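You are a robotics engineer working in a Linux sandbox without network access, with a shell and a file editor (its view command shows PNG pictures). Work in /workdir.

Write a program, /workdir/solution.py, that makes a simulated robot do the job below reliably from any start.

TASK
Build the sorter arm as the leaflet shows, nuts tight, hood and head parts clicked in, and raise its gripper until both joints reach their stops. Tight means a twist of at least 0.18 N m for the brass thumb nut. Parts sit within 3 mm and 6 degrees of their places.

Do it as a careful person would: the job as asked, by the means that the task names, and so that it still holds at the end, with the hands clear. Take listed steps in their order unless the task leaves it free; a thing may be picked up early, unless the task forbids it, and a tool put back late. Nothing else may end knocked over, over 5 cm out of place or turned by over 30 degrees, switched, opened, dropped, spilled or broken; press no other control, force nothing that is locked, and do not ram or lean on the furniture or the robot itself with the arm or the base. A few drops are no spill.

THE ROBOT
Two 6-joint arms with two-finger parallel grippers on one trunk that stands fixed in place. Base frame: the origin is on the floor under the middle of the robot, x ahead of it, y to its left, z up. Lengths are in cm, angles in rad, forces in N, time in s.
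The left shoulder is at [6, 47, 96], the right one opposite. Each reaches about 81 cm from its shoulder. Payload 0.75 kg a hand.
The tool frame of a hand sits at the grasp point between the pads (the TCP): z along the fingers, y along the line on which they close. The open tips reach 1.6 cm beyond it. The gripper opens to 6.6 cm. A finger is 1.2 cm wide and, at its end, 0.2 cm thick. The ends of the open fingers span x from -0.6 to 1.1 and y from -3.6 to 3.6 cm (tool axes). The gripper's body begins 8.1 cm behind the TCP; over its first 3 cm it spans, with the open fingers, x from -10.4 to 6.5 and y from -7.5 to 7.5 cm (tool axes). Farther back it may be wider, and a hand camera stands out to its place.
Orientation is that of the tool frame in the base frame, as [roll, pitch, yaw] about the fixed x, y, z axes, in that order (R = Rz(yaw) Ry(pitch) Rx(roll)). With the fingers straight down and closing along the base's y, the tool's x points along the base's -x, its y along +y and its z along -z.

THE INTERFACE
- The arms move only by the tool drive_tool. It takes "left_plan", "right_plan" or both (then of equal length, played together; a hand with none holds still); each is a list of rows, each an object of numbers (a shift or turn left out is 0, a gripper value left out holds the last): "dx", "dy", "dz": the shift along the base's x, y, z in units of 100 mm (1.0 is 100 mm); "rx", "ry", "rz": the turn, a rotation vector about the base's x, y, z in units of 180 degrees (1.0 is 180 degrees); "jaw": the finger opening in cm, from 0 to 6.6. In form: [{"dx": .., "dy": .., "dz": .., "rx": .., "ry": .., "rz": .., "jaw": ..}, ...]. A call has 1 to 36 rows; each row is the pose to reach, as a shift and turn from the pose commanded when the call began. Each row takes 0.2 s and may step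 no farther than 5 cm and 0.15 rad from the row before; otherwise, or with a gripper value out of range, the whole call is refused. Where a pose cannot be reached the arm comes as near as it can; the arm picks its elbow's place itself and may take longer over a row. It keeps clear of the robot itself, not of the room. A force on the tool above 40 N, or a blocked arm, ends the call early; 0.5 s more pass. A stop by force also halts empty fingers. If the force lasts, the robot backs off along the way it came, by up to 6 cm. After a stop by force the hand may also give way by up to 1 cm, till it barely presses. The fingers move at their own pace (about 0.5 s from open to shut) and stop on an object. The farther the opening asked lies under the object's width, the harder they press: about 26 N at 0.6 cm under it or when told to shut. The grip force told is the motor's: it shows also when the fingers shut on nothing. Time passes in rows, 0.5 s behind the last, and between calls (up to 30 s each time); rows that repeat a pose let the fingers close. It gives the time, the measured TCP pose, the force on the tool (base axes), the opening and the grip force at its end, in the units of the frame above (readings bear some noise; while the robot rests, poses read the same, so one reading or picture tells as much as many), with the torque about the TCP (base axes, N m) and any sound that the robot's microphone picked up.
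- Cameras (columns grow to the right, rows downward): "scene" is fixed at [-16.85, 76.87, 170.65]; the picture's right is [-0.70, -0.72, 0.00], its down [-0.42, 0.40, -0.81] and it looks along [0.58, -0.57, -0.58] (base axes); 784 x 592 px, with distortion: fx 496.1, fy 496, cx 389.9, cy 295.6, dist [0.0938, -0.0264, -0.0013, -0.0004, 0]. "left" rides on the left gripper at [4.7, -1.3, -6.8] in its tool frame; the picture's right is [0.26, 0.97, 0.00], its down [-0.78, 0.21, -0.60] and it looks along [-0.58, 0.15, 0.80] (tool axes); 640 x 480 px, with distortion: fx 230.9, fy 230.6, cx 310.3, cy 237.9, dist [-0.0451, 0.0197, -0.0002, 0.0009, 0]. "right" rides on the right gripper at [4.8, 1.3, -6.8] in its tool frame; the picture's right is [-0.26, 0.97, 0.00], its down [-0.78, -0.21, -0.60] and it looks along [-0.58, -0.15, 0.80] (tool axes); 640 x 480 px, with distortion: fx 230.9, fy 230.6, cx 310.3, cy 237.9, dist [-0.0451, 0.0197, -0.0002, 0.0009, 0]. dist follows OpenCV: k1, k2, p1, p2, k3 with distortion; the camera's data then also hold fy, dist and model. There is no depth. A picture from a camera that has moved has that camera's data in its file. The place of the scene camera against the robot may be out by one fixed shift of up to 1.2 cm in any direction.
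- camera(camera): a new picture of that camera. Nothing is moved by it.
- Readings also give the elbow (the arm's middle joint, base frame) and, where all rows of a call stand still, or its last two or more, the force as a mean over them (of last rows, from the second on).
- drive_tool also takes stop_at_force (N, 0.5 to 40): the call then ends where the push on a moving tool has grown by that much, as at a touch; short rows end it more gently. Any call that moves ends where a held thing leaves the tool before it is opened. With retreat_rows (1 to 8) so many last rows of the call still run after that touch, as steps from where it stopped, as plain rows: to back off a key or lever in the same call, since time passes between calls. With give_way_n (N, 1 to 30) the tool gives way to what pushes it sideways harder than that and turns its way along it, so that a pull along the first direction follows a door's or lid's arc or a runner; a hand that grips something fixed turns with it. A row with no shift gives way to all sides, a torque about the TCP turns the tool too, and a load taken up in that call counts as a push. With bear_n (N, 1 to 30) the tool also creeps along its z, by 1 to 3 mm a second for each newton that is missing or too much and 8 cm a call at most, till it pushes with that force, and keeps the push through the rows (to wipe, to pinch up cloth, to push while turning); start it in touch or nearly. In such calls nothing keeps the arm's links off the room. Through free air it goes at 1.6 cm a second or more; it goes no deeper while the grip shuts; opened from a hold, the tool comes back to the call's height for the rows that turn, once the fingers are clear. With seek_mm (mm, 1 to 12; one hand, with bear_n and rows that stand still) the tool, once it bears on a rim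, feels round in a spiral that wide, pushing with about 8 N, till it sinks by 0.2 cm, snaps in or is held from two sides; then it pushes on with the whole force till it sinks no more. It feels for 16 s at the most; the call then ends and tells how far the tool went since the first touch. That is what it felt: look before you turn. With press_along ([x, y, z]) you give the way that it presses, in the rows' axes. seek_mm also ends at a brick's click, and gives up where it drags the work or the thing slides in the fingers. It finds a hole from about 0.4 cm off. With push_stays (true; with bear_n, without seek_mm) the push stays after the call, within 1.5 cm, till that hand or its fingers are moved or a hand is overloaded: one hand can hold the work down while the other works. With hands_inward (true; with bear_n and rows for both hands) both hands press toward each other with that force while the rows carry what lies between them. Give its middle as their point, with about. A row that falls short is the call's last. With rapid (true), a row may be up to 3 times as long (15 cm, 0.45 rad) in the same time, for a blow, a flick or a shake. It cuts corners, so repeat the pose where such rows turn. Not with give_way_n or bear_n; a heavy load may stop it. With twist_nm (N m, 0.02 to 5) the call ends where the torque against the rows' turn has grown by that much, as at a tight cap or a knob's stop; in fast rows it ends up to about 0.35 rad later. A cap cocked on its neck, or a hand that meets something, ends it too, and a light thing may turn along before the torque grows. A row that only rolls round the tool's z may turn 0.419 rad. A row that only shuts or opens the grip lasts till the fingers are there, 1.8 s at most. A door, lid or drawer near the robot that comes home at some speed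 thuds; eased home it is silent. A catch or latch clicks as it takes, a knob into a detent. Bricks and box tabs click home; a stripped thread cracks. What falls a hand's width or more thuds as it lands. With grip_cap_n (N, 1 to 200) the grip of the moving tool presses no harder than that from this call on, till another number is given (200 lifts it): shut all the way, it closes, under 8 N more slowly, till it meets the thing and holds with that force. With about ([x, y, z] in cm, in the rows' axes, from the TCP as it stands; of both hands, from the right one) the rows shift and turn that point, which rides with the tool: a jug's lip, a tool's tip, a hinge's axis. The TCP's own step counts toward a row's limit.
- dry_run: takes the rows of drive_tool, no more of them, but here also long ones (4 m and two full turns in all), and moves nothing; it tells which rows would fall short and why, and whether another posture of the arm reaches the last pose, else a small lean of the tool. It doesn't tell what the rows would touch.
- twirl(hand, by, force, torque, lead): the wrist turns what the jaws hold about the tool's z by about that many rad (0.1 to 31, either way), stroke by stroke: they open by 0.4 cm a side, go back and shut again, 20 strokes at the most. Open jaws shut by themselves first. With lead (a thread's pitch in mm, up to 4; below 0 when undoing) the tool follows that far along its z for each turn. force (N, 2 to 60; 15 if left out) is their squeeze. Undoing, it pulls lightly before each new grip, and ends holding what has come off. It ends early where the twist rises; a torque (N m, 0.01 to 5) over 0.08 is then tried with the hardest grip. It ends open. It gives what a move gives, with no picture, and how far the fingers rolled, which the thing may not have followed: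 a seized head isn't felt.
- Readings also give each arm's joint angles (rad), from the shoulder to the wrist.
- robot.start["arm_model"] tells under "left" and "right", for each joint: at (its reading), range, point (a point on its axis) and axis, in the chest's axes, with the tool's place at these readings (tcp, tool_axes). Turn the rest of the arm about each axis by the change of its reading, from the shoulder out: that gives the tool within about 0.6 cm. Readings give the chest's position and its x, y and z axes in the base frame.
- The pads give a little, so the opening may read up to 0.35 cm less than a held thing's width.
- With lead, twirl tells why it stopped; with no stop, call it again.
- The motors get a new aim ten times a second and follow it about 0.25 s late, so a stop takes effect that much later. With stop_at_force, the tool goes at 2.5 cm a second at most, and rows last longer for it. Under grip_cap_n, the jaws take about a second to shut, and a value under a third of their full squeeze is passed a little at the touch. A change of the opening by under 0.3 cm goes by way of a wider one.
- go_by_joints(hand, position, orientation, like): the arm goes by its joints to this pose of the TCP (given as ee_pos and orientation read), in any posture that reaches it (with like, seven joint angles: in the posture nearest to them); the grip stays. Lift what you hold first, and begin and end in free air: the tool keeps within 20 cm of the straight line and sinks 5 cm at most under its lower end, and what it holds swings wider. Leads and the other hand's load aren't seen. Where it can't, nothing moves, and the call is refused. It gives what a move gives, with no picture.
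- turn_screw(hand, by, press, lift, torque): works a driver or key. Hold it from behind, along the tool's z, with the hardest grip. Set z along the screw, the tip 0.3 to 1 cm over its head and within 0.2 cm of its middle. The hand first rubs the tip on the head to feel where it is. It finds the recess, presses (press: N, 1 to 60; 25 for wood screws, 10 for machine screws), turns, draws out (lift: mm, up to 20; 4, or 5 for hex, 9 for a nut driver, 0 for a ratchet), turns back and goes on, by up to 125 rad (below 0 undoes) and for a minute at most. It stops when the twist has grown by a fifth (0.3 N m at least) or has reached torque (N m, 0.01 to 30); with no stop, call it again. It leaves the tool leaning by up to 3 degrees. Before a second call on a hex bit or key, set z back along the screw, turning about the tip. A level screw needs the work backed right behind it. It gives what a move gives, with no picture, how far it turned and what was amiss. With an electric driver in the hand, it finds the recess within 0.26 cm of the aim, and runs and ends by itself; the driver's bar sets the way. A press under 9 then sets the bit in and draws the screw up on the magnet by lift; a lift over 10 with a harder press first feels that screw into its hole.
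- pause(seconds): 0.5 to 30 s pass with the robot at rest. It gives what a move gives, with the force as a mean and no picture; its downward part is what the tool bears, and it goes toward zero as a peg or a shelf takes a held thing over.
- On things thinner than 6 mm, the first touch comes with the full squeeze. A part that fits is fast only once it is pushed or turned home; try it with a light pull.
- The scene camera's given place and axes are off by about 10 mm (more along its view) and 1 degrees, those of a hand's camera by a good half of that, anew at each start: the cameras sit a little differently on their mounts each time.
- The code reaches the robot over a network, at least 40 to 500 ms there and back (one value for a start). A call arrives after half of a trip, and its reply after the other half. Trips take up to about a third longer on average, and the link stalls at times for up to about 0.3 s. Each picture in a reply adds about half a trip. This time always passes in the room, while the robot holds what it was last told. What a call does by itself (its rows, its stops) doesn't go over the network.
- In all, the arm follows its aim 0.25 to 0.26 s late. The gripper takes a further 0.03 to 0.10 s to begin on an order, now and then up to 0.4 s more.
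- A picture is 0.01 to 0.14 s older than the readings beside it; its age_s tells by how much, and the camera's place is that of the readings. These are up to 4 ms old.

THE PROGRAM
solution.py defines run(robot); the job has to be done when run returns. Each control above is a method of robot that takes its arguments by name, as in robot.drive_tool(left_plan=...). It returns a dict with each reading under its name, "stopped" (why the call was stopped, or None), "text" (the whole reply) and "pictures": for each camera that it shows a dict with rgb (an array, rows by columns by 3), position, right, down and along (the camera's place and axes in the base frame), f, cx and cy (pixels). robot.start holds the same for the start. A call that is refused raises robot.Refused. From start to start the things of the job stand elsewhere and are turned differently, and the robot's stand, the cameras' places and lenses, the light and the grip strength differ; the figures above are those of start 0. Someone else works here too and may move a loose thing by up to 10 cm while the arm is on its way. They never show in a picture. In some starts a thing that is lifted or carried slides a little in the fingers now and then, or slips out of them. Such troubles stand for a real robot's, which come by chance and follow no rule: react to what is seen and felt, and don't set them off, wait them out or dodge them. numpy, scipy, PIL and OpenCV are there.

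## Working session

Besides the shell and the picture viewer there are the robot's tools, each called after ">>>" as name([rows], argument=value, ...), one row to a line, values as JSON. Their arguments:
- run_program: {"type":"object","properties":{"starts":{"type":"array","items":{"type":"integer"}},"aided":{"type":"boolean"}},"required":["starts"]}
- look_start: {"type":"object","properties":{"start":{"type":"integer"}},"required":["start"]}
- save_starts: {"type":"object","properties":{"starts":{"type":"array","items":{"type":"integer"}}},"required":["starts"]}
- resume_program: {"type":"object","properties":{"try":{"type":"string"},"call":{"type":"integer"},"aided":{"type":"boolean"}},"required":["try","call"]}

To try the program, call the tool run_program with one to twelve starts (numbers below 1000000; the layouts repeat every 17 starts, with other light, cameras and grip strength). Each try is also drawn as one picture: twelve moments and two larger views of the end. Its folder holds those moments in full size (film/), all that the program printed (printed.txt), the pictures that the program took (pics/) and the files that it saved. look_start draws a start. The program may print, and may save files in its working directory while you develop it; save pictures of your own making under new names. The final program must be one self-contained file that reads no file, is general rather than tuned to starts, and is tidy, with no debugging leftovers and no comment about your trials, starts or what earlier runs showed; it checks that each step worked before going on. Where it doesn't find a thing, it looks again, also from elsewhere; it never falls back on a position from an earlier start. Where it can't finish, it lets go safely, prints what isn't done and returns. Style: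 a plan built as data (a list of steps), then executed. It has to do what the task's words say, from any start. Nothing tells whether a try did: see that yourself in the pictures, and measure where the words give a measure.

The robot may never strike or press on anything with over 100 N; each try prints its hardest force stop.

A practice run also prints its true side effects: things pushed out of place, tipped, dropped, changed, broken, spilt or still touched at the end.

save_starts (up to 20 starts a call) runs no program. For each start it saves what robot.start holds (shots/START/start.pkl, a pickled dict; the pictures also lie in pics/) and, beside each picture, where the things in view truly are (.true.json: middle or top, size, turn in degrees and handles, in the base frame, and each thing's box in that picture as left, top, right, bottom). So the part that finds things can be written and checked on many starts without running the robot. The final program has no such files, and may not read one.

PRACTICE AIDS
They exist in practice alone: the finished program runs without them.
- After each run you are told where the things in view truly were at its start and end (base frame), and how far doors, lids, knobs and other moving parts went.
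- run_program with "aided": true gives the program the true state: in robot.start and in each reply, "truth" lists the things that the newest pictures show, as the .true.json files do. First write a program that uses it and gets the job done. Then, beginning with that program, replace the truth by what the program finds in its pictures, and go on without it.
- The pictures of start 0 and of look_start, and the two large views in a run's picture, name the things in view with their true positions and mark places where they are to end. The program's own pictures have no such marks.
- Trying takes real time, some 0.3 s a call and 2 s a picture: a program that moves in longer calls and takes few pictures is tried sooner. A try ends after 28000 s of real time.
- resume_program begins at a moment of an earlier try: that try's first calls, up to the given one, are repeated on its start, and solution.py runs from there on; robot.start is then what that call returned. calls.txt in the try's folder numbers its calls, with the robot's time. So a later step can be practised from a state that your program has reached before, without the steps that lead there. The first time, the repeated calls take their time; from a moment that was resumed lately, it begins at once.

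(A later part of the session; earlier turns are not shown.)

```bash
cd /workdir && cat src/g_plan.py
```

```text
# ---------------------------------------------------------------- choosing grasps and ways

BACKDROP = Solid([slab(PLAIN, [(18, 0), (40, 0), (40, 28), (35, 28)], 1, (-24, 24))])
HOVER, PICK_HOVER, FREE, RELAY_COST = 1.5, 4.0, 2.0, 3.0
STROKE, NUT_OPEN, NUT_HOLD = 2.2, 3.5, np.array([0, 0, 1.2])
HOOK_OPEN, HOOK_LEVER, BACKED_OFF, STOPWARD = 5.0, 8.0, pose((0, 0, -7)), unit((-0.5, 0, 0.87))
RESTS = [seat.place[:2] for seat in (BOARD_PINS, BATTERY_BAY, CRADLES[1], *STRAP_POSTS)] + [
    (x, y) for x in (2, 5, 8, 16) for y in (5.2, 6.6)]


@dataclass(frozen=True, eq=False)
class Grasp:
    """The tool's pose in the part's frame."""
    tool: np.ndarray
    width: float
    play: float
    lean: int
    cost: float

    @property
    def wide(self):
        return min(self.width + 1.3, WIDE_OPEN)

    @property
    def loose(self):
        return min(self.width + 0.6, WIDE_OPEN)


@functools.lru_cache(maxsize=None)
def grasps_of(kind):
    """Each grip with the hand leaning about its closing line. A lean with the camera on top gives the better view."""
    grasps = []
    for grip in kind.grips:
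        leans = [lean for lean in (0, 3, 6, 10, 15, 20, 25, 30, 35, 40, 45) if lean <= grip.lean]
        for yaw, flip, spot, lean in itertools.product(grip.yaws, (-90, 90), grip.spots, leans + [-a for a in leans[1:]]):
            axes = rot_z((yaw + flip) * DEG) @ DOWN @ rot_y(lean * DEG)
            tip = spot + 0.3 * axes[:, 2] * (1, 1, 0) + UP * abs(axes[2, 0]) * (0.6 if lean > 0 else 1.0)
            cost = grip.cost + 0.1 * grip.spots.index(spot) + abs(lean) / (60 if lean > 0 else 30) + (lean / 45) ** 2
            grasps.append(Grasp(pose(tip - TIP * axes[:, 2], axes), grip.width, grip.play, lean, cost))
    return sorted(grasps, key=lambda grasp: grasp.cost)


class Room:
    """The obstacles, apart from one part that is being handled."""

    def __init__(self, bench, but=None):
        self.desk = bench.desk
        self.things = [bench.base, Thing(BACKDROP, pose(bench.base.frame[:3, 3]))] + [part for part in bench.parts if part is not but]

    def finger_room(self, tool, gap):
        return clearance(padded_fingers(gap), tool, self.things)

    def body_room(self, arm, angles):
        tool, joints = arm.tool_at(angles), arm.chain.links(angles)[1]
        forearm = np.linspace(joints[2], joints[3], 16)
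        return min(clearance(HAND_BODY, tool, self.things), apply(tool, HAND_BODY.corners)[:, 2].min() - self.desk - 2,
                   *(thing.solid.distance(apply(inv(thing.frame), forearm), 7).min() - 4 for thing in self.things))

    def cost(self, arm, tool, gap, rise, finger_margin):
        """How awkward it is to come down on that pose from rise above it (infinite: it can't be done)."""
        tools = [raised(tool, height) for height in (0, rise / 2, rise)]
        postures = [arm.angles_for(each) for each in tools]
        if any(angles is None for angles in postures):
            return math.inf
        body = finger = math.inf
        for each, angles in zip(tools, postures):
            body = min(body, self.body_room(arm, angles))
            finger = min(finger, self.finger_room(each, gap)) if body > 0.4 else 0
            if body < 0.4 or finger < finger_margin:
                return math.inf
        limits = np.minimum(postures[0] - JOINT_LOW, JOINT_HIGH - postures[0])[[3, 4, 5]].min()
        stretch = max(map(arm.chain.stretch, tools))
        return float(2 * ramp(body, 1.6, 0.4) + ramp(finger, finger_margin + 0.3, finger_margin)
                     + ramp(stretch, 57.5, 60.2) + 1.5 * ramp(stretch, 59.6, 60.2) + 2 * ramp(limits, 0.25, 0))

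    def spare(self, arm, angles):
        """The clearance of the hand and of what it holds."""
        tool = arm.tool_at(angles)
        spare = min(self.body_room(arm, angles) + 0.5, self.finger_room(tool, round(arm.gap, 1)), apply(tool, (0, 0, TIP))[2] - self.desk - 1)
        if arm.held:
            frame = tool @ arm.in_hand
            lowest = apply(frame, arm.held.solid.corners)[:, 2].min()
            spare = min(spare, clearance(arm.held.solid, frame, self.things), lowest - self.desk - 1)
        return spare

    def way_out(self, arm, start):
        """Joint angles along the straight line on which the hand gets clear soonest."""
        tool, first, ways = arm.tool_at(start), self.spare(arm, start), []
        for slope, heading in [(0, 0), *itertools.product((0.3, 0.9), np.arange(0, 360, 45) * DEG)]:
            path, spares = [start], [first]
            while len(path) < 8 and spares[-1] < FREE:
                angles = arm.angles_for(shifted(tool, 1.2 * len(path) * unit(rot_z(heading) @ (slope, 0, 1))))
                if angles is None:
                    break
                path.append(angles)
                spares.append(min(self.spare(arm, angles), FREE))
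            ways.append((sum(FREE - spare for spare in spares) + (9 - len(path)) * (FREE - spares[-1])
                         + 10 * (first - min(spares)) + slope, path))
            if not slope and spares[-1] >= FREE and len(path) < 4:
                break
        return min(ways, key=lambda way: way[0])[1]

    def way_is_free(self, arm, path, margin):
        ends = [(arm.tool_at(end)[:3, 3], self.spare(arm, end)) for end in (path[0], path[-1])]
        for first, second in zip(path, path[1:]):
            step = difference(arm.tool_at(second), arm.tool_at(first))
            count = int((norm(step[:3]) + 15 * np.abs(second - first).max()) / 2.5) + 1
            for angles in np.linspace(first, second, count + 1)[1:]:
                place = arm.tool_at(angles)[:3, 3]
                if self.spare(arm, angles) < min(margin, *(spare - 0.2 + 0.1 * norm(place - end) for end, spare in ends)):
                    return False
        return True

    def way(self, arm, goal):
        """Joint angles that lead to the goal: out into free air, across (higher up if need be) and in."""
        leave, enter = self.way_out(arm, arm.aim), self.way_out(arm, goal)
        ends = leave[-1], enter[-1]
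        for margin in (FREE, 1.2, 0.6):
            for height, back in ((0, 0), (8, 0), (14, 0), (8, 8), (19, 0), (14, 8), (24, 0), (24, 8), (30, 4), (30, 12)):
                vias = [aloft(arm, arm.tool_at(end), self.desk + height, back) for end in ends]
                if all(via is not None for via in vias) and self.way_is_free(arm, [ends[0], *vias, ends[1]], margin):
                    return [*leave, *vias, *enter[::-1]]
        raise Trouble(f'no free way for the {arm.side} arm')


def aloft(arm, tool, height, back=0.0):
    """Joint angles for the tool at that height or higher, drawn toward the shoulder by back or as far as its reach asks."""
    tool = raised(tool, max(0.0, height - tool[2, 3]))
    inward = unit((arm.chain.shoulder - tool[:3, 3]) * (1, 1, 0))
    for distance in np.arange(back, 40, 0.5):
        angles = arm.angles_for(shifted(tool, distance * inward))
        if angles is not None:
            return angles
    return None


def turns_of(kind, frame):
    """The poses in which the part is the same as in this one."""
    return [frame @ pose(axes=rot_z(2 * math.pi * k / kind.folds)) for k in range(kind.folds)]


def canted(kind, grasp, angle):
    """The part tipped across the closing line, as little raised as keeps its lowest edge on the seat."""
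    frame = pose(axes=rot(np.cross(grasp.tool[:3, 1], UP) * angle * DEG))
    return raised(frame, -apply(frame, kind.solid.corners)[:, 2].min()) if angle else frame


@dataclass(frozen=True)
class Landing:
    """A way to put a part into its seat; cant is the part's pose relative to the seat as it is let go."""
    cost: float
    arm: Arm
    grasp: Grasp
    cant: np.ndarray


def landings(bench, room, seat, arms, grasps):
    """The ways to put a part into its seat, the best first; tipped ones only where the hand has no room otherwise."""
    frame, found = bench.base.frame @ seat.frame, []
    for angles in ((0,), (4, -4), (7, -7), (10, -10)):
        for arm, grasp, angle in itertools.product(arms, grasps, angles):
            cant = canted(KINDS[seat.kind], grasp, angle)
            cost = room.cost(arm, frame @ cant @ grasp.tool, grasp.loose, seat.entry + HOVER, 0.05)
            if cost < math.inf:
                roll = arm.chain.sign * arm.angles_for(frame @ cant @ grasp.tool)[5]
                cost += (0.1 * abs(roll + STROKE) + max(roll, 0) + 0.1 * abs(grasp.lean)) * seat.threaded
                cost += sum(failed is arm and abs(line @ grasp.tool[:3, 1] - 1) < 0.1 for failed, line in bench.setbacks)
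                found.append(Landing(grasp.cost + cost + 0.3 * abs(angle), arm, grasp, cant))
        if any(landing.cost < 3.2 for landing in found):
            break
    return sorted(found, key=lambda landing: landing.cost)


def pick_cost(room, arm, kind, frame, grasp):
    """The cost of picking a part up with that grasp, and the part's pose to go by."""
    options = []
    for turn in turns_of(kind, frame):
        tool = turn @ grasp.tool
        angles = arm.angles_for(tool)
        if angles is not None:
            options.append((0.15 * abs(angles[5]) + 0.5 * ramp(arm.chain.stretch(tool), 50, 60) + 5 * abs(tool[2, 1]), turn))
    best = math.inf, None
    for cost, turn in sorted(options, key=lambda option: option[0]):
        if cost < best[0]:
            best = min(best, (cost + room.cost(arm, turn @ grasp.tool, grasp.wide, PICK_HOVER, 0.15), turn), key=lambda option: option[0])
    return best


@dataclass(frozen=True)
class Leg:
    """One pick: the arm, the grasp, the part's pose to go by, and where to set it down if it is to be gripped anew."""
    cost: float
    arm: Arm
    grasp: Grasp
    frame: np.ndarray
    rest: np.ndarray = None


NO_LEG = Leg(math.inf, None, None, None)


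def direct_leg(room, kind, frame, options, limit=math.inf):
    best = NO_LEG
    for landing in options:
        if landing.cost < min(best.cost, limit):
            cost, turn = pick_cost(room, landing.arm, kind, frame, landing.grasp)
            best = min(best, Leg(landing.cost + cost, landing.arm, landing.grasp, turn), key=lambda leg: leg.cost)
    return best


def resting_poses(bench, room, kind):
    """Poses in which a part stands safely on something flat on the base, each with a cost for a narrow footing."""
    bottom = kind.solid.corners[kind.solid.corners[:, 2] < kind.solid.low[2] + 0.2]
    for (x, y), yaw in itertools.product(RESTS, np.arange(0, 360 / kind.folds, 30) * DEG):
        frame = bench.base.frame @ pose((x, y, 0), rot_z(yaw))
        things = [(thing.solid, inv(frame) @ thing.frame) for thing in room.things]
        for footing, cost in ((1.3, 0), (0.72, 3)):
            half_x, half_y = np.minimum(0.9 * bottom.max(0)[:2], (1.3, footing))
            feet = np.r_[rectangle((-half_x, half_x), (-half_y, half_y), 12), [(0, 0, 12)]]
            heights = np.array([12 - cast_all([(solid, shifted(at, -foot)) for solid, at in things], -UP[None])[0][0] for foot in feet])
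            if np.isfinite(heights).all() and np.ptp(heights) < 0.05:
                frame = raised(frame, heights.min() - kind.solid.low[2])
                if clearance(kind.solid, raised(frame, 0.35), room.things) > 0.3:
                    yield cost, frame
                break


def relay_leg(bench, room, part, options):
    """The best pick from which the part can be set down on the base, to go on to its seat from there."""
    picks = []
    for grasp, arm in itertools.product(grasps_of(part.kind), bench.arms):
        cost, turn = pick_cost(room, arm, part.kind, part.frame, grasp) if grasp.lean % 10 == 0 else (math.inf, None)
        if cost < math.inf:
            picks.append(Leg(grasp.cost + cost, arm, grasp, turn))
    picks.sort(key=lambda pick: pick.cost)
    best = NO_LEG
    for risk, rest in sorted(resting_poses(bench, room, part.kind), key=lambda each: each[0]) if picks else ():
        onward = risk + direct_leg(room, part.kind, rest, options, best.cost - risk - picks[0].cost - 0.3).cost
        for pick in picks:
            if onward + pick.cost < best.cost - 0.3:
                cost, turn = pick_cost(room, pick.arm, part.kind, rest, pick.grasp)
                best = min(best, Leg(onward + pick.cost + cost, pick.arm, pick.grasp, pick.frame, turn), key=lambda leg: leg.cost)
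    return best


def plan_leg(bench, part, seat):
    room = Room(bench, part)
    options = landings(bench, room, seat, bench.arms, grasps_of(part.kind))
    leg = direct_leg(room, part.kind, part.frame, options)
    if options and leg.cost > options[0].cost + RELAY_COST:
        relay = relay_leg(bench, room, part, options)
        if relay.cost + RELAY_COST / 2 < leg.cost:
            return replace(relay, cost=relay.cost + RELAY_COST / 2)
    return leg


def best_of(options, trouble):
    """The cheapest of (cost, ...) options, without its cost."""
    cost, *best = min(options, key=lambda option: option[0], default=(math.inf,))
    if cost == math.inf:
        raise Trouble(trouble)
    return best


def plan_press(bench, part):
    """The arm, and the pose in which its shut fingertips touch the middle of the part's top."""
    room = Room(bench, part)
    top = apply(part.frame, (0, 0, 12 - part.solid.cast(12 * UP, -UP[None])[0][0]))
    options = []
    for arm, yaw, lean in itertools.product(bench.arms, range(0, 360, 45), range(-30, 31, 10)):
        tool = pose(top, part.frame[:3, :3] @ rot_z(yaw * DEG) @ DOWN @ rot_y(lean * DEG)) @ pose((-0.6 * np.sign(lean), 0, -TIP))
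        options.append((abs(lean) / 30 + room.cost(arm, tool, 0.0, 3.0, 0.1), arm, tool))
    return best_of(options, 'no hand can press on it')


def spin_pose(seat_frame, axes, height=0.0):
    """The hand around a nut that is that high above its seat; the more it leans, the higher it keeps over the strap."""
    return pose(apply(seat_frame, (0, 0, 1.15 + 0.6 * height + norm(axes[:2, 2]))), axes) @ pose(-NUT_HOLD)


def plan_spin(bench, nut):
    """The arm, and its axes at the start of a stroke, to turn a nut by the last joint alone with as little lean as can be."""
    room, frame, options = Room(bench, nut), bench.base.frame @ nut.seat.frame, []
    for arm, lean in itertools.product(bench.arms, range(16)):
        inward = unit((arm.chain.shoulder - frame[:3, 3]) * (1, 1, 0))
        tool = spin_pose(frame, rot(np.cross(UP, inward) * lean * DEG) @ rot_z(math.atan2(-inward[1], -inward[0])) @ DOWN)
        angles = arm.angles_for(tool)
        if angles is not None:
            tool = tool @ pose(axes=rot_z(-STROKE - arm.chain.sign * angles[5]))
            costs = [room.cost(arm, tool @ pose(axes=rot_z(roll)), NUT_OPEN, 2.4, 0.0) for roll in np.linspace(0, 2 * STROKE, 7)]
            options.append((0.3 * lean + max(costs), arm, tool[:3, :3]))
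    return best_of(options, 'no hand can turn it')


def hook(base, along, flip, shares, bearing=False):
    """The pose of a hand that points along that direction, with its open fingers around the forearm's tube:
    with the tube in the middle between them, or bearing on the lower one."""
    def across(forearm):
        return flip * unit(np.cross(along, base[:3, :3] @ forearm[:3, :3] @ TUBE_AXIS))
    forearm = lifted(shares)[1]
    line = across(forearm)
    aside = bearing * np.sign(across(lifted(1)[1])[2]) * (HOOK_OPEN / 2 - TUBE_RADIUS)
    return pose(apply(base @ forearm, ELBOW_PIVOT + HOOK_LEVER * TUBE_AXIS) + 0.6 * along + aside * line, np.c_[np.cross(line, along), line, along])


def plan_lift(bench):
    """The arm, its direction and which way up it is, to lift the forearm from the side."""
    room, base, options = Room(bench), bench.base.frame, []
    for arm, side, swing, dip, flip in itertools.product(bench.arms, (90, -90), (0, 15, -15), (5, 15, 25), (1, -1)):
        along = base[:3, :3] @ rot_z((side + swing) * DEG) @ rot_y(dip * DEG)[:, 0]
        tools = [hook(base, along, flip, shares) for shares in np.linspace(bench.shares, 1, 5)]
        tools += [shifted(tools[-1], 5 * base[:3, :3] @ STOPWARD)]
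        postures = [arm.angles_for(tool) for tool in [tools[0] @ BACKED_OFF, *tools, tools[4] @ BACKED_OFF]]
        if all(angles is not None for angles in postures) and np.abs(np.diff(postures, axis=0)).max() < 0.9:
            body = min(room.body_room(arm, angles) for angles in postures[:2])
            limits = min(np.minimum(angles - JOINT_LOW, JOINT_HIGH - angles).min() for angles in postures)
            if body > 0.8 and room.finger_room(tools[0], HOOK_OPEN) > 0.4:
                cost = (dip + abs(swing)) / 30 + 2 * ramp(body, 2.5, 0.8) + 2 * ramp(limits, 0.3, 0) + 2 * (tools[0][2, 0] < 0)
                options.append((cost + ramp(max(map(arm.chain.stretch, tools)), 48, 60), arm, along, flip))
    return best_of(options, 'no hand reaches the forearm')
```

```bash
cd /workdir && sed -n 1,260p src/h_skills.py
```

```text
# ---------------------------------------------------------------- skills

# Poses to look from: (ahead, aside, heading, lean), for the base from the robot and for the parts from the base.
LOOKOUTS = ((26, 20, 0, 15), (22, 10, 0, 22), (33, 28, -25, 8), (30, 14, 0, 3))
SURVEYS = (((-11, 26, 0, 12), (-1, 44, -90, 0), (-11, 47, 0, 12), (-1, 24, 90, 0)),
           ((-16, 36, 0, 15), (-3, 56, -70, 0), (-5, 32, 0, 0), (-8, 38, 70, 0)),
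           ((-18, 22, 0, 10), (-8, 36, -110, 0), (-16, 58, 0, 10), (3, 46, 30, 10)))
DITHER = 0.1 * np.array([(0, 0, 0), (0, 0, 0), (1, 0, 0), (0, 1, 0), (-1, 0, 0), (0, -1, 0)])
LIGHT_GRIP, TIGHT = 10, 0.3


def stance(arm, place, heading, lean):
    """A pose to look from, as near to that place as the arm reaches."""
    tool = pose(place, rot_z(heading * DEG) @ rot_y(-lean * DEG) @ DOWN)
    for _ in range(60):
        if arm.angles_for(tool) is not None and arm.chain.stretch(tool) < 59:
            return tool
        tool = shifted(tool, unit((arm.chain.shoulder - tool[:3, 3]) * (1, 1, 0)))
    raise Trouble(f'the {arm.side} arm has no pose to look from')


def squared(grasp, in_hand):
    """The part's pose in the hand once the fingers have centred it and turned it square."""
    frame = pose(axes=rot(np.cross(in_hand[:3, :3] @ grasp.tool[:3, 1], (0, 1, 0)))) @ in_hand
    return shifted(frame, (0, -apply(frame, grasp.tool[:3, 3])[1], 0))


def sits(step, seat):
    """Whether a part with that step from its seat is in it."""
    return norm(step[:2]) < 0.3 and step[2] < 0.45 + seat.entry * seat.threaded and norm(step[3:]) < 6 * DEG


def nearest_turn(kind, frame, like):
    return min(turns_of(kind, frame), key=lambda turn: norm(difference(turn, like)[3:]))


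class Worker(Bench):
    def __init__(self, robot):
        super().__init__(robot)
        self.views, self.origin, self.lost_at, self.base_known = [], None, None, False

    # -- getting about

    def move(self, arm, tool, jaw=None):
        angles = arm.angles_for(tool)
        if angles is None:
            raise Trouble(f'the {arm.side} arm does not reach')
        stopped = arm.follow(Room(self, arm.held).way(arm, angles) if self.base_known else [angles], jaw=jaw)
        if stopped:
            raise Trouble(stopped)

    def park(self, arm):
        home = stance(arm, (26, 40 * arm.sign, 106), 0, 0)
        if norm(difference(arm.tool, home)[:3]) > 6:
            self.move(arm, home)

    def travel(self, arm, tool, jaw=None):
        self.park(self.arms[arm is self.arms[0]])
        self.move(arm, tool, jaw)

    # -- finding things

    def lookout(self, arm, ahead, aside, heading, lean):
        return stance(arm, (ahead, aside * arm.sign + 3, 105), heading * arm.sign, lean)

    def find_base(self):
        """Learns how each camera sits on its hand, and where the base stands."""
        for place in LOOKOUTS:
            for arm in self.arms:
                self.move(arm, self.lookout(arm, *place), WIDE_OPEN)
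            self.views = [self.look(arm) for arm in self.arms]
            for view in self.views:
                view.arm.mount = inv(fit_mount(view).frame)
                if self.base_known and self.sight_base(view) or self.search_base(view):
                    self.base_known = True
            if self.base_known:
                return
        raise Trouble('the base is not to be seen')

    def can_look_from(self, arm, tool):
        return Room(self, arm.held).spare(arm, arm.angles_for(tool)) > 1.5

    def find_base_again(self):
        for place, arm in itertools.product(LOOKOUTS, self.arms):
            if not arm.held and self.can_look_from(arm, self.lookout(arm, *place)):
                self.travel(arm, self.lookout(arm, *place), WIDE_OPEN)
                view = self.look(arm)
                fit = self.fit_base(view)
                if self.sight_base(view) if fit and fit.score > 0.55 else self.search_base(view):
                    return
        raise Trouble('the base is not to be seen')

    def sweep(self, arm, places):
        """Looks over the desk on that arm's side of the base."""
        views = []
        for ahead, aside, heading, lean in places:
            x, y = self.base.frame[:2, 3]
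            self.move(arm, stance(arm, (x + ahead, y + aside * arm.sign, 100), heading * arm.sign, lean), WIDE_OPEN)
            views.append(self.look(arm))
            self.sight_base(views[-1])
        return views

    def survey(self):
        for places in SURVEYS[:2]:
            if self.missing():
                self.views += [view for arm in self.arms for view in self.sweep(arm, places)]
                self.take_stock(self.views)
                note('stock', len(self.parts), *[p.kind.name for p in self.parts if check_truth(self, p) > 1.5])  # dev

    def search_seat(self, seat):
        """Looks whether a part that was lost lies in its seat."""
        kind = KINDS[seat.kind]
        for landing in landings(self, Room(self), seat, self.arms, grasps_of(kind))[:1]:
            arm, part = landing.arm, Thing(kind.solid, self.base.frame @ seat.frame, kind)
            self.parts.append(part)
            self.travel(arm, raised(part.frame @ landing.cant @ landing.grasp.tool, seat.entry + HOVER), landing.grasp.wide)
            view = self.look(arm)
            self.sight_base(view)
            fit = self.sight_part(view, part, 1.2)
            note(' in seat?', fit and fit.merit, self.offset_of(part, seat), true_error(self, part, seat.frame))  # dev
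            if not fit or fit.merit < 0.45:
                self.parts.remove(part)
            elif sits(self.offset_of(part, seat), seat):
                self.register(part, seat)

    def search(self, seat):
        """Looks for a missing part, first where it was lost."""
        kind, lost_at, self.lost_at = KINDS[seat.kind], self.lost_at, None
        if lost_at is not None and norm((lost_at - apply(self.base.frame, seat.place))[:2]) < 6:
            self.search_seat(seat)
        arms = self.arms[::-1] if lost_at is not None and lost_at[1] < self.base.frame[1, 3] else self.arms
        views = {arm: [] for arm in arms}
        for places, arm in itertools.product(SURVEYS, arms):
            if kind in self.missing():
                self.park(self.arms[arm is self.arms[0]])
                views[arm] += self.sweep(arm, places)
                for part in [part for part in self.parts if not part.seat]:
                    if self.weigh(views[arm], part.kind, part.frame, [self.base])[0] < 0.25:
                        self.parts.remove(part)
                self.take_stock(views[arm], 28)
                note('stock', len(self.parts), *[p.kind.name for p in self.parts if check_truth(self, p) > 1.5])  # dev
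        if not self.loose(kind) and not self.part_in(seat):
            raise Trouble(f'the {kind.name} is not to be seen')

    def lose(self, part, trouble):
        self.parts.remove(part)
        self.lost_at = part.frame[:3, 3]
        self.renew_landmarks()
        raise Trouble(f'the {part.kind.name} {trouble}')

    def close_look(self, arm, part, slack):
        view = self.look(arm)
        fit = self.sight_part(view, part, slack)
        if not fit:
            self.mistakes.append((part.kind, part.frame[:3, 3]))
            self.lose(part, 'is not where it was')
        return view, fit

    # -- taking and placing

    def pick(self, part, leg):
        arm, grasp = leg.arm, leg.grasp
        part.frame = leg.frame
        self.travel(arm, raised(part.frame @ grasp.tool, PICK_HOVER), grasp.wide)
        self.close_look(arm, part, 1.2)
        if tilt_of(inv(leg.frame) @ part.frame) > 10 * DEG:
            raise Trouble(f'the {part.kind.name} lies tilted')
        arm.glide(raised(part.frame @ grasp.tool, PICK_HOVER - 1.5), raised(part.frame @ grasp.tool, 1.8))
        view, fit = self.close_look(arm, part, 0.4)
        self.check_turn(view, part, fit)
        for _ in range(3):
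            goal = part.frame @ grasp.tool
            arm.settle(raised(goal, 1.5), 0.12, 2)
            arm.glide(goal, free=False)
            view, fit = self.close_look(arm, part, 0.25)
            error = difference(inv(part.frame @ grasp.tool) @ arm.tool, np.eye(4))
            note(' at', fit.merit, error)  # dev
            if (np.abs(error) < (0.2, 0.3, 0.2, 0.06, 0.06, 0.08)).all():
                break
        self.check_turn(view, part, fit)
        arm.grip(0.0)
        if not -0.45 < arm.gap - grasp.width < grasp.play:
            note(' gap', arm.gap - grasp.width)  # dev
            arm.grip(grasp.wide)
            self.setbacks.append((arm, grasp.tool[:3, 1]))
            raise Trouble(f'the fingers did not close on the {part.kind.name}')
        arm.held, arm.grasp, arm.in_hand = part, grasp, squared(grasp, inv(arm.tool) @ part.frame)
        self.origin = part.frame
        arm.glide(raised(arm.tool, PICK_HOVER))
        self.check_hold(arm)
        fit = self.sight_held(self.look(arm))
        note(' held', fit.merit, fit.step, arm.gap - grasp.width)  # dev

    def check_hold(self, arm):
        part = arm.held
        if part and arm.gap < arm.grasp.width - 0.7:
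            part.frame, arm.held = arm.tool @ arm.in_hand, None
            self.lose(part, 'slipped out of the fingers')

    def sight_work(self, arm, target, touching=False):
        """Looks at the base and the held part; gives the part's step from its target in the base's frame."""
        self.check_hold(arm)
        view = self.look(arm)
        base = self.fit_base(view) if touching else self.sight_base(view)
        if not base and not touching:
            raise Trouble('the base is not where it was')
        held = self.sight_held(view)
        frame = view.eye @ base.frame if touching and base else self.base.frame
        error = difference(inv(frame) @ arm.held.frame, target)
        note('  touch' if touching else '  see', base and base.score, held.merit, error, true_error(self, arm.held, target), f'F{arm.force[2]:.0f}')  # dev
        return error

    def tool_for(self, arm, target, height=0.0):
        return raised(self.base.frame @ target @ inv(arm.in_hand), height)

    def align(self, arm, target, height):
        for _ in range(3):
            arm.settle(self.tool_for(arm, target, height))
            before = self.tool_for(arm, target)
            self.sight_work(arm, target)
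            if norm(difference(self.tool_for(arm, target), before) * (1, 1, 0.5, 6, 6, 6)) < 0.12:
                break

    def lower(self, arm, target, entry, play=0.3):
        """Brings the held part down to its target, through the guide that begins entry above it."""
        self.travel(arm, self.tool_for(arm, target, entry + HOVER))
        self.sight_work(arm, target)
        for offset in DITHER:
            aim = shifted(target, offset * play / 0.3)
            self.align(arm, aim, entry + 0.6)
            arm.touch_down(self.tool_for(arm, aim, entry - 0.4), entry + 0.6)
            error = self.sight_work(arm, target, touching=True)
            if error[2] < 0.25 and norm(error[:2]) < play:
                return
        self.setbacks.append((arm, arm.grasp.tool[:3, 1]))
        raise Trouble(f'the {arm.held.kind.name} does not go into its place')

    def let_go(self, arm):
        arm.relax()
        arm.held.frame = arm.tool @ arm.in_hand
        arm.grip(max(arm.gap, arm.grasp.width) + 0.6)
        arm.held = None
        clear = raised(arm.tool, 3.0)
        if arm.glide(clear):
            arm.glide(clear)

    def put_back(self, arm):
        """Sets the held part down where it was picked up."""
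        goal = self.origin @ inv(arm.in_hand)
        self.travel(arm, raised(goal, 2.0))
        self.check_hold(arm)
        arm.touch_down(raised(goal, 0.2), 1.2)
        self.let_go(arm)

    def is_filled(self, seat):
        """Whether a part sits there, once any missing part of that kind has been looked for."""
        if not self.part_in(seat) and KINDS[seat.kind] in self.missing():
            self.search(seat)
```

```bash
cd /workdir && sed -n 261,500p src/h_skills.py; cat src/i_main.py; cat dev/aid.py dev/log.py dev/full.py dev/ed.py
```

```text
        return self.part_in(seat) is not None

    def landings_for(self, arm, seat):
        """The ways into the seat with the part held as it is."""
        return landings(self, Room(self, arm.held), seat, [arm], [replace(arm.grasp, tool=inv(arm.in_hand))])

    def fetch(self, seat):
        """Gets a part for the seat into a hand that can put it there, if need be by way of a rest on the base."""
        kind = KINDS[seat.kind]
        for arm in self.arms:
            if arm.held:
                if self.landings_for(arm, seat) and len(self.setbacks) < 2:
                    return self.landings_for(arm, seat)[0]
                self.put_back(arm)
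        parts = self.loose(kind)
        for _ in range(3):
            legs = [(plan_leg(self, part, seat), part) for part in parts]
            leg, part = best_of([(leg.cost, leg, part) for leg, part in legs], f'no hand can take the {kind.name}')
            note(seat.kind, leg.arm.side, describe(leg.grasp), leg.cost, 'relay' * (leg.rest is not None))  # dev
            self.pick(part, leg)
            if leg.rest is not None:
                self.lower(leg.arm, inv(self.base.frame) @ leg.rest, 0.5)
                self.let_go(leg.arm)
            elif self.landings_for(leg.arm, seat):
                return self.landings_for(leg.arm, seat)[0]
            else:
                self.setbacks.append((leg.arm, leg.grasp.tool[:3, 1]))
                self.put_back(leg.arm)
            parts = [part]
        raise Trouble(f'no hand can bring the {kind.name} to its place')

    def offset_of(self, part, seat):
        return difference(nearest_turn(part.kind, inv(self.base.frame) @ part.frame, seat.frame), seat.frame)

    def inspect(self, arm, part, seat):
        """Looks at a part that is on the base; gives its step from the seat, or None if it isn't seen there."""
        view = self.look(arm)
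        self.sight_base(view)
        fit = self.sight_part(view, part, 0.3)
        note(' done', fit and fit.merit, self.offset_of(part, seat), true_error(self, part, seat.frame))  # dev
        return fit and self.offset_of(part, seat)

    def register(self, part, seat):
        """Notes the part as being in its seat, where its guides leave it little play."""
        play = np.array([0.1, 0.1, 0, 0, 0, 0.02])
        step = np.clip(self.offset_of(part, seat), -play, play + (0, 0, seat.entry * seat.threaded, 0, 0, 0))
        part.frame, part.seat = self.base.frame @ nudged(seat.frame, step), seat
        self.renew_landmarks()

    def put(self, seat):
        if self.is_filled(seat):
            return
        landing = self.fetch(seat)
        arm, part = landing.arm, landing.arm.held
        mark('held')  # dev
        clicks = self.clicks + 1
        self.lower(arm, seat.frame @ landing.cant, seat.entry)
        if seat.clicks and not tilt_of(landing.cant):
            self.push_home(arm, self.tool_for(arm, seat.frame), clicks)
        self.let_go(arm)
        part.frame = self.base.frame @ seat.frame
        step = self.inspect(arm, part, seat)
        if step is None:
            self.lose(part, 'is not seen in its place')
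        if not sits(step, seat):
            raise Trouble(f'the {seat.kind} does not sit in its place')
        self.register(part, seat)

    # -- fastening

    def push_home(self, arm, goal, clicks):
        """Pushes on beneath the goal, ever harder, till so many parts have clicked in."""
        for depth in np.arange(0.4, 3.3, 0.4):
            if self.clicks >= clicks or arm.force[2] > 28 or arm.glide(raised(goal, -depth), pace=0.6, free=False):
                break
            note('  push', depth, arm.force, difference(arm.tool, goal))  # dev

    def click(self, seat):
        """Presses on the part, and then on those before it, till each of them has been heard to click in."""
        parts = [part for part in self.parts if part.seat and part.seat.clicks]
        for part in sorted(parts, key=lambda part: norm(np.subtract(part.seat.place, seat.place))):
            if self.clicks < len(parts):
                arm, goal = plan_press(self, part)
                note('press', part.kind.name, arm.side, tilt_of(goal @ pose(axes=DOWN)) / DEG)  # dev
                self.travel(arm, raised(goal, 2.5), 0.0)
                self.sight_base(self.look(arm))
                arm, goal = plan_press(self, part)
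                arm.settle(raised(goal, 0.8), 0.15)
                self.push_home(arm, raised(goal, 0.2), self.clicks + 1)
                arm.glide(raised(goal, 2.5))
        if self.clicks < len(parts):
            raise Trouble(f'the {seat.kind} does not click in')

    def start_nut(self, seat):
        """Sets a nut on its stud and turns it, pressing lightly, till it withstands a light pull."""
        if self.is_filled(seat):
            return
        arm = self.fetch(seat).arm
        nut, top = arm.held, raised(seat.frame, seat.entry - 0.1)
        mark('held')  # dev
        self.lower(arm, top, 0.1, 0.19)
        say(self, arm, 'on', seat)  # dev
        while arm.rolled < STROKE - 0.3 and apply(inv(self.base.frame @ seat.frame) @ arm.tool, NUT_HOLD)[2] > 0.85:
            stopped = arm.roll(min(STROKE / 2, STROKE - arm.rolled), twist_nm=0.15)
            say(self, arm, 'first', seat)  # dev
            if stopped:
                break
        self.check_hold(arm)
        arm.in_hand = inv(arm.tool) @ self.base.frame @ top
        self.sight_work(arm, top, touching=True)
        arm.relax()
        say(self, arm, 'relaxed', seat)  # dev
        arm.glide(raised(arm.tool, 0.6), pace=0.6, free=False)
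        say(self, arm, 'pulled', seat)  # dev
        step = self.sight_work(arm, top, touching=True)
        if norm(step[:2]) > 0.25 or step[2] > 0.2:
            raise Trouble('the nut does not take the thread')
        self.let_go(arm)
        nut.frame = self.base.frame @ top
        self.register(nut, seat)

    def nut_height(self, arm, nut):
        step = self.inspect(arm, nut, nut.seat)
        if step is None or norm(step[:2]) > 0.5:
            self.lose(nut, 'is not seen on its stud')
        self.register(nut, nut.seat)
        return step[2]

    def tighten(self, seat):
        """Runs the nut down in strokes with a light grip, then draws it tight with a hard one."""
        self.start_nut(seat)
        nut = self.part_in(seat)
        arm, axes = plan_spin(self, nut)
        note('spin', arm.side, tilt_of(pose(axes=axes @ DOWN)) / DEG)  # dev

        def poise():
            return spin_pose(self.base.frame @ seat.frame, axes, self.offset_of(nut, seat)[2])

        def astray():
            return norm(apply(arm.tool, NUT_HOLD) - apply(poise(), NUT_HOLD))

        self.travel(arm, raised(poise(), 2.0), NUT_OPEN)
        resists = False
        for _ in range(24):
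            height = self.nut_height(arm, nut)
            if astray() > 0.2:
                arm.settle(poise(), 0.1)
                arm.relax()
            if resists and height < 0.2 and self.draw_tight(arm):
                arm.glide(raised(arm.tool, 3.0))
                return
            arm.grip(0.0, LIGHT_GRIP)
            say(self, arm, 'shut', seat)  # dev
            resists = False
            while arm.gap > 2.2 and not resists and arm.rolled < STROKE - 0.5 and astray() < 0.45:
                resists = arm.roll(min(STROKE, STROKE - arm.rolled), twist_nm=0.1) is not None or arm.twist > 0.1
                say(self, arm, 'roll', seat)  # dev
            arm.grip(NUT_OPEN)
            if astray() > 0.35:
                arm.glide(raised(arm.tool, 1.8))
            arm.roll(-STROKE - arm.rolled)
        raise Trouble('the nut does not get tight')

    def draw_tight(self, arm):
        arm.grip(0.0)
        for _ in range(18):
            if arm.gap < 2.2 or arm.twist > TIGHT or arm.roll(0.03, rest=4):
                break
            note('  tight', f'{arm.angles[5]:.3f} lag {arm.angles[5] - arm.aim[5]:.3f} tw {arm.twist:.3f}', arm.gap, arm.force)  # dev
        tight = arm.gap > 2.2 and arm.twist > TIGHT
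        arm.relax()
        arm.grip(NUT_OPEN)
        return tight

    # -- raising

    def push_to_stops(self, arm, end, firmness):
        """Pushes on beyond the end of the lift, till the hand has come no farther in so many steps."""
        stalls = 0
        for distance in np.arange(0.4, 4.9, 0.4):
            before = arm.tool
            stopped = arm.glide(shifted(end, distance * self.base.frame[:3, :3] @ STOPWARD), pace=0.6, free=False)
            stalls = stalls + 1 if norm(difference(arm.tool, before)[:3]) < 0.1 else 0
            self.look(arm)  # dev
            note(' over', distance, arm.force, difference(inv(self.base.frame) @ arm.tool, inv(self.base.frame) @ end), joints_now())  # dev
            if stopped or stalls >= firmness and distance > 2:
                break

    def lift_arm(self):
        """Hooks a finger under the forearm's tube and lifts it till the stops hold it back."""
        arm, along, flip = plan_lift(self)
        note('lift', arm.side, along, flip)  # dev

        def tool(shares, bearing=False):
            return hook(self.base.frame, along, flip, shares, bearing)

        for backing in (BACKED_OFF, pose((0, 0, -4))):
            self.travel(arm, tool(self.shares) @ backing, HOOK_OPEN)
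            view = self.look(arm)
            self.sight_base(view)
            self.sight_head(view)
        mark('side')  # dev
        if arm.glide(tool(self.shares) @ backing, tool(self.shares)):
            raise Trouble('the fingers do not get around the forearm')
        stopped = arm.glide(*(tool(shares, True) for shares in np.linspace(self.shares, 1, 11)), pace=0.8, free=False)
        if stopped:
            self.sight_head(self.look(arm))
        else:
            self.push_to_stops(arm, tool(1, True), 3 + 2 * len(self.setbacks))
            self.move_joints(np.ones(2))
        arm.glide(tool(self.shares), tool(self.shares) @ BACKED_OFF)
        distance = self.sight_head(self.look(arm))
        if distance is None or distance > 0.6:
            self.setbacks.append((arm, along))
            raise Trouble('the head is not seen at the top')

    # -- after trouble

    def recover(self):
        """Makes sure of what the hands hold and of where the base is."""
        for arm in self.arms:
            self.check_hold(arm)
        if self.base_known:
            for arm in self.arms:
                view = self.look(arm)
                fit = self.fit_base(view)
                if fit and fit.score > 0.6 and fit.found > 60 and norm(difference(view.eye @ fit.frame, self.base.frame)[:2]) < 0.5:
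                    return
            self.find_base_again()

    def stand_clear(self):
        for arm in self.arms:
            if arm.held:
                self.put_back(arm)
        for arm in self.arms:
            self.park(arm)


# ---------------------------------------------------------------- the job

@dataclass(frozen=True)
class Step:
    goal: str
    skill: object
    seat: Seat = None


PLAN = [
    Step('base found', Worker.find_base),
    Step('parts found', Worker.survey),
    Step('turret servo in its pocket', Worker.put, TURRET_POCKET),
    Step('battery in its bay', Worker.put, BATTERY_BAY),
    *(Step(f'large servo {k} in its cradle', Worker.put, seat) for k, seat in enumerate(CRADLES, 1)),
    *(Step(f'strap {k} on its posts', Worker.put, seat) for k, seat in enumerate(STRAP_POSTS, 1)),
    *(Step(f'thumb nut {k} {goal}', skill, seat) for k, seat in enumerate(STUDS, 1)
      for goal, skill in (('on its stud', Worker.start_nut), ('tight', Worker.tighten))),
    Step('servo board on its pins', Worker.put, BOARD_PINS),
    *(Step(f'{seat.kind} {goal}', skill, seat) for seat in (HOOD_PAD, *HEAD_POCKETS)
      for goal, skill in (('in its place', Worker.put), ('clicked in', Worker.click))),
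    Step('arm raised to its stops', Worker.lift_arm),
    Step('hands clear', Worker.stand_clear),
]
ATTEMPTS = 8


def carry_out(worker, step):
    worker.setbacks.clear()
    for attempt in range(ATTEMPTS):
        try:
            if attempt:
                worker.recover()
            step.skill(worker, *[step.seat] if step.seat else [])
            return True
        except (Trouble, worker.robot.Refused) as trouble:
            print(f'{step.goal}: {trouble}')
            note('TROUBLE', step.goal, trouble)  # dev
            mark('trouble')  # dev
    return False


def run(robot):
    worker = Worker(robot)
    for number, step in enumerate(PLAN):
        if not carry_out(worker, step):
            carry_out(worker, PLAN[-1])
            print('Not done:', ', '.join(step.goal for step in PLAN[number:-1]) or step.goal)
            return
    print('The sorter arm is built and raised.')


_S = {'robot': None, 'bench': None, 'keep': None, 'step': 0}
_NAMES={'large servo':'large servo','servo strap':'strap','turret servo':'turret servo','servo board':'servo board','battery pack':'battery','brass thumb nut':'thumb nut','board hood':'hood','wrist servo':'wrist servo','wrist camera':'wrist camera','claw gripper':'claw'}
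_CENTRE={'large servo':(0,.35,1.25),'strap':(0,0,.3),'thumb nut':(0,0,.7),'turret servo':(0,0,3),'wrist servo':(0,0,1.6),'servo board':(0,0,.8),'battery':(0,0,1),'hood':(0,0,1.5),'wrist camera':(.3,0,2.2),'claw':(2.3,0,1.1)}
def _fmt(a):
    if isinstance(a, np.ndarray):
        if a.shape == (6,): return '[' + ' '.join(f'{v*10:.1f}' for v in a[:3]) + '|' + ' '.join(f'{v/DEG:.1f}' for v in a[3:]) + ']'
        return '[' + ' '.join(f'{v:.2f}' for v in a.ravel()) + ']'
    if isinstance(a, (float, np.floating)): return f'{a:.2f}'
    return str(a)
def note(*a):
    r = _S['robot']
    with open('notes.txt', 'a') as f: f.write(f'{r.n if r else 0} ' + ' '.join(_fmt(x) for x in a) + '\n')
def keep(tag, view, fit):
    r = _S['robot']
    if r is None or not hasattr(fit, 'agree') or len(fit.agree) != len(fit.outline.points): return
    with open('fits.pkl', 'ab') as f:
        _pk.dump(dict(n=r.n, tag=tag, side=view.arm.side, frame=fit.frame, merit=fit.merit, score=fit.score, points=apply(fit.frame, fit.outline.points).astype('f4'), agree=fit.agree.astype('f4'), telling=fit.outline.telling.astype('i1')), f)
def describe(g):
    x = g.tool[:3, 0]; return f'{math.degrees(math.atan2(x[1], x[0])):.0f}/{math.degrees(math.asin(x[2])):.0f}'
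def _truth(name, near):
    r = _S['robot']
    T = [t for t in r.truth if _NAMES.get(t['name']) == name]
    return min(T, key=lambda t: norm(np.array(t['centre']) - near)) if T else None
def check_truth(b, p):
    c = apply(p.frame, _CENTRE[p.kind.name]); T = [t for t in _S['robot'].seen if _NAMES.get(t['name']) == p.kind.name]
    if not T: return 0
    t = min(T, key=lambda t: norm(np.array(t['centre']) - c)); per = 360 / p.kind.folds
    return norm(np.array(t['centre']) - c) + abs((math.degrees(yaw_of(p.frame)) - t['yaw'] + per / 2) % per - per / 2) / 20
def true_error(b, p, target):
    r = _S['robot']; B = [t for t in r.seen if t['name'] == 'sorter arm base']
    t = _truth(p.kind.name, apply(p.frame, _CENTRE[p.kind.name]))
    if not B or t is None: return ''
    base = pose([*B[-1]['centre'][:2], 75.6], rot_z(B[-1]['yaw'] * DEG))
    e = apply(inv(base), t['centre']) - apply(target, _CENTRE[p.kind.name]); per = 360 / p.kind.folds
    return 'T[' + ' '.join(f'{v*10:.1f}' for v in e) + f"|t{t.get('tilt', 0):.0f} {(t['yaw'] - math.degrees(yaw_of(base @ target)) + per / 2) % per - per / 2:.1f}]"
_SEATS = [TURRET_POCKET, BATTERY_BAY, *CRADLES, *STRAP_POSTS, *STUDS, BOARD_PINS, HOOD_PAD, *HEAD_POCKETS]
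_ARM = 'errors in_hand mount aim sense order command bias reading angles gap force twist reply clicks'.split()
def mark(tag):
    b, r = _S['bench'], _S['robot']
    if b is None: return
    d = dict(step=_S['step'], tag=tag, arms=[{**{k: getattr(a, k) for k in _ARM}, 'reply': {k: v for k, v in a.reply.items() if k not in ('pictures', 'truth')}, 'held': b.parts.index(a.held) if a.held else None, 'grasp': a.grasp and grasps_of(a.held.kind).index(a.grasp) if a.held else None} for a in b.arms],
             state=b.calibration.state, cov=b.calibration.covariance, tints=b.tints, base=b.base.frame, seen=r.seen[-40:] if tag == 'look' else r.seen, truth=r.truth, origin=b.origin, lost_at=b.lost_at, shares=b.shares, known=b.base_known, mistakes=[(k.name, p) for k, p in b.mistakes],
             parts=[{**{k: v for k, v in vars(p).items() if k not in ('solid', 'kind')}, 'kind': p.kind.name, 'seat': _SEATS.index(p.seat) if p.seat else None} for p in b.parts])
    _os.makedirs('ck', exist_ok=True); _pk.dump(d, open(f'ck/{r.n}.pkl' if tag != 'look' else f'ck/{r.n}.look', 'wb'))
    if tag != 'look': note('MARK', _S['step'], tag)
def restore(cls, robot, d):
    start = robot.start
    robot.start = {**start, 'pictures': {s: dict(right=(1, 0, 0), down=(0, 1, 0), along=(0, 0, 1), position=(0, 0, 0)) for s in ('left', 'right')}}
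    for s in ('left', 'right'):
        for k, v in (('ee_pos', (30, 0, 100)), ('orientation', (3.1, 0, 3.1)), ('joint angles', [0] * 7), ('finger_gap', 0), ('gripper_force', 0), ('wrist_force', (0, 0, 0)), ('torque', (0, 0, 0))): robot.start.setdefault(f'{s}_{k}', v)
    relax, Arm.relax = Arm.relax, lambda s: None
    b = cls(robot); Arm.relax = relax
    b.parts = []
    for p in d['parts']:
        t = Thing(KINDS[p['kind']].solid, p['frame'], KINDS[p['kind']]); vars(t).update({k: v for k, v in p.items() if k != 'kind'}); t.seat = None if p.get('seat') is None else _SEATS[p['seat']]; b.parts.append(t)
    for a, s in zip(b.arms, d['arms']):
        a.bias = np.zeros(6); a.clicks = 0; vars(a).update(s); a.held = None if s['held'] is None else b.parts[s['held']]; a.grasp = grasps_of(a.held.kind)[s['grasp']] if a.held and s.get('grasp') is not None else None
    b.calibration.state, b.calibration.covariance, b.tints, b.base.frame = d['state'], d['cov'], d['tints'], d['base']
    b.lost_at = d.get('lost_at'); b.shares = d.get('shares', np.zeros(2)); b.base.solid = base_solid(b.shares)
    b.renew_landmarks(); robot.seen = d['seen']; robot.truth = d.get('truth', []); b.origin = d.get('origin'); b.base_known = d.get('known', True); b.mistakes = [(KINDS[k], p) for k, p in d.get('mistakes', [])]; _S['step'] = d['step']
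    return b
def begin(cls, robot):
    robot = _S['robot'] = Logged(robot)
    if _RESUME:
        import base64
        d = _pk.loads(base64.b64decode(_RESUME)); b = restore(cls, robot, d); robot.n = _RESUME_AT
    else: b = cls(robot)
    _S['bench'] = b
    return b
def say(b, arm, tag, seat):
    note('  ' + tag, f'q6 {arm.angles[5]:.2f} tw {arm.twist:.3f} gap {arm.gap:.2f}', arm.force, apply(inv(b.base.frame @ seat.frame) @ arm.tool, (0, 0, 1.2)) * 10)
def joints_now():
    r = _S['robot']
    return ' '.join(f"{t['name'][:4]} {t.get('now', t['centre'])}" for t in r.truth if t['name'] in ('forearm', 'upper arm', 'sorter arm base'))
def execute(robot, plan):
    b = begin(Worker, robot)
    while _S['step'] < len(plan):
        step = plan[_S['step']]
        if not carry_out(b, step):
            note('GAVE UP', step.goal); return
        _S['step'] += 1
        mark('step')
    note('FINISHED')


import pickle as _pk, time as _time, os as _os
class Logged:
    """dev wrapper: records every call"""
    def __init__(s,robot):
        s._r=robot; s.start=robot.start; s.Refused=robot.Refused; s.n=0; s.tag=''; s.truth=[]; s.seen=[]
        s.f=open('log.pkl','wb'); s._put('start',{},robot.start,0)
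    def _put(s,name,kw,r,dt):
        d={k:v for k,v in r.items() if k!='pictures'}
        if r.get('truth'):
            s.truth=r['truth']
            for t in r['truth']:
                s.seen=[u for u in s.seen if not (u['name']==t['name'] and (t['name']=='sorter arm base' or norm(np.subtract(u['centre'],t['centre']))<1))][-150:]+[t]
        if r.get('pictures'):
            d['pictures']={c:{k:v for k,v in p.items() if k!='rgb'} for c,p in r['pictures'].items()}
        _pk.dump(dict(n=s.n,name=name,kw=kw,r=d,dt=dt,tag=s.tag),s.f); s.f.flush()
        if name!='camera' and name!='start':
            extra=r.get('stopped') or ''
            for key in r:
                if not key.startswith(('left','right','chest','stop')) and key not in ('stopped','text','t','truth','pictures'): extra+=f' {key}={r[key]}'
            for line in r.get('text','').split('\n'):
                if line and not line.startswith(('left','right','chest','t:','stopped')) and line.split(':')[0] not in r: extra+=' // '+line
                if 'out of reach' in line: extra+=' // '+line
            if extra: note('   !',extra)
    def __getattr__(s,name):
        fn=getattr(s._r,name)
        def call(**kw):
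            t=_time.time(); s.n+=1
            r=fn(**kw); s._put(name,kw,r,_time.time()-t); s.reply=r; return r
        return call


def run(robot):
    execute(robot, PLAN)
def sub(f,a,b,n=1):
    f='/workdir/'+f if f[0]!='/' else f
    s=open(f).read(); assert a in s,(f,a); open(f,'w').write(s.replace(a,b) if n==0 else s.replace(a,b,n))
def between(f,a,b,new):
    f='/workdir/'+f if f[0]!='/' else f; s=open(f).read(); i=s.index(a); j=s.index(b,i) if b else len(s); open(f,'w').write(s[:i]+new+s[j:])
```

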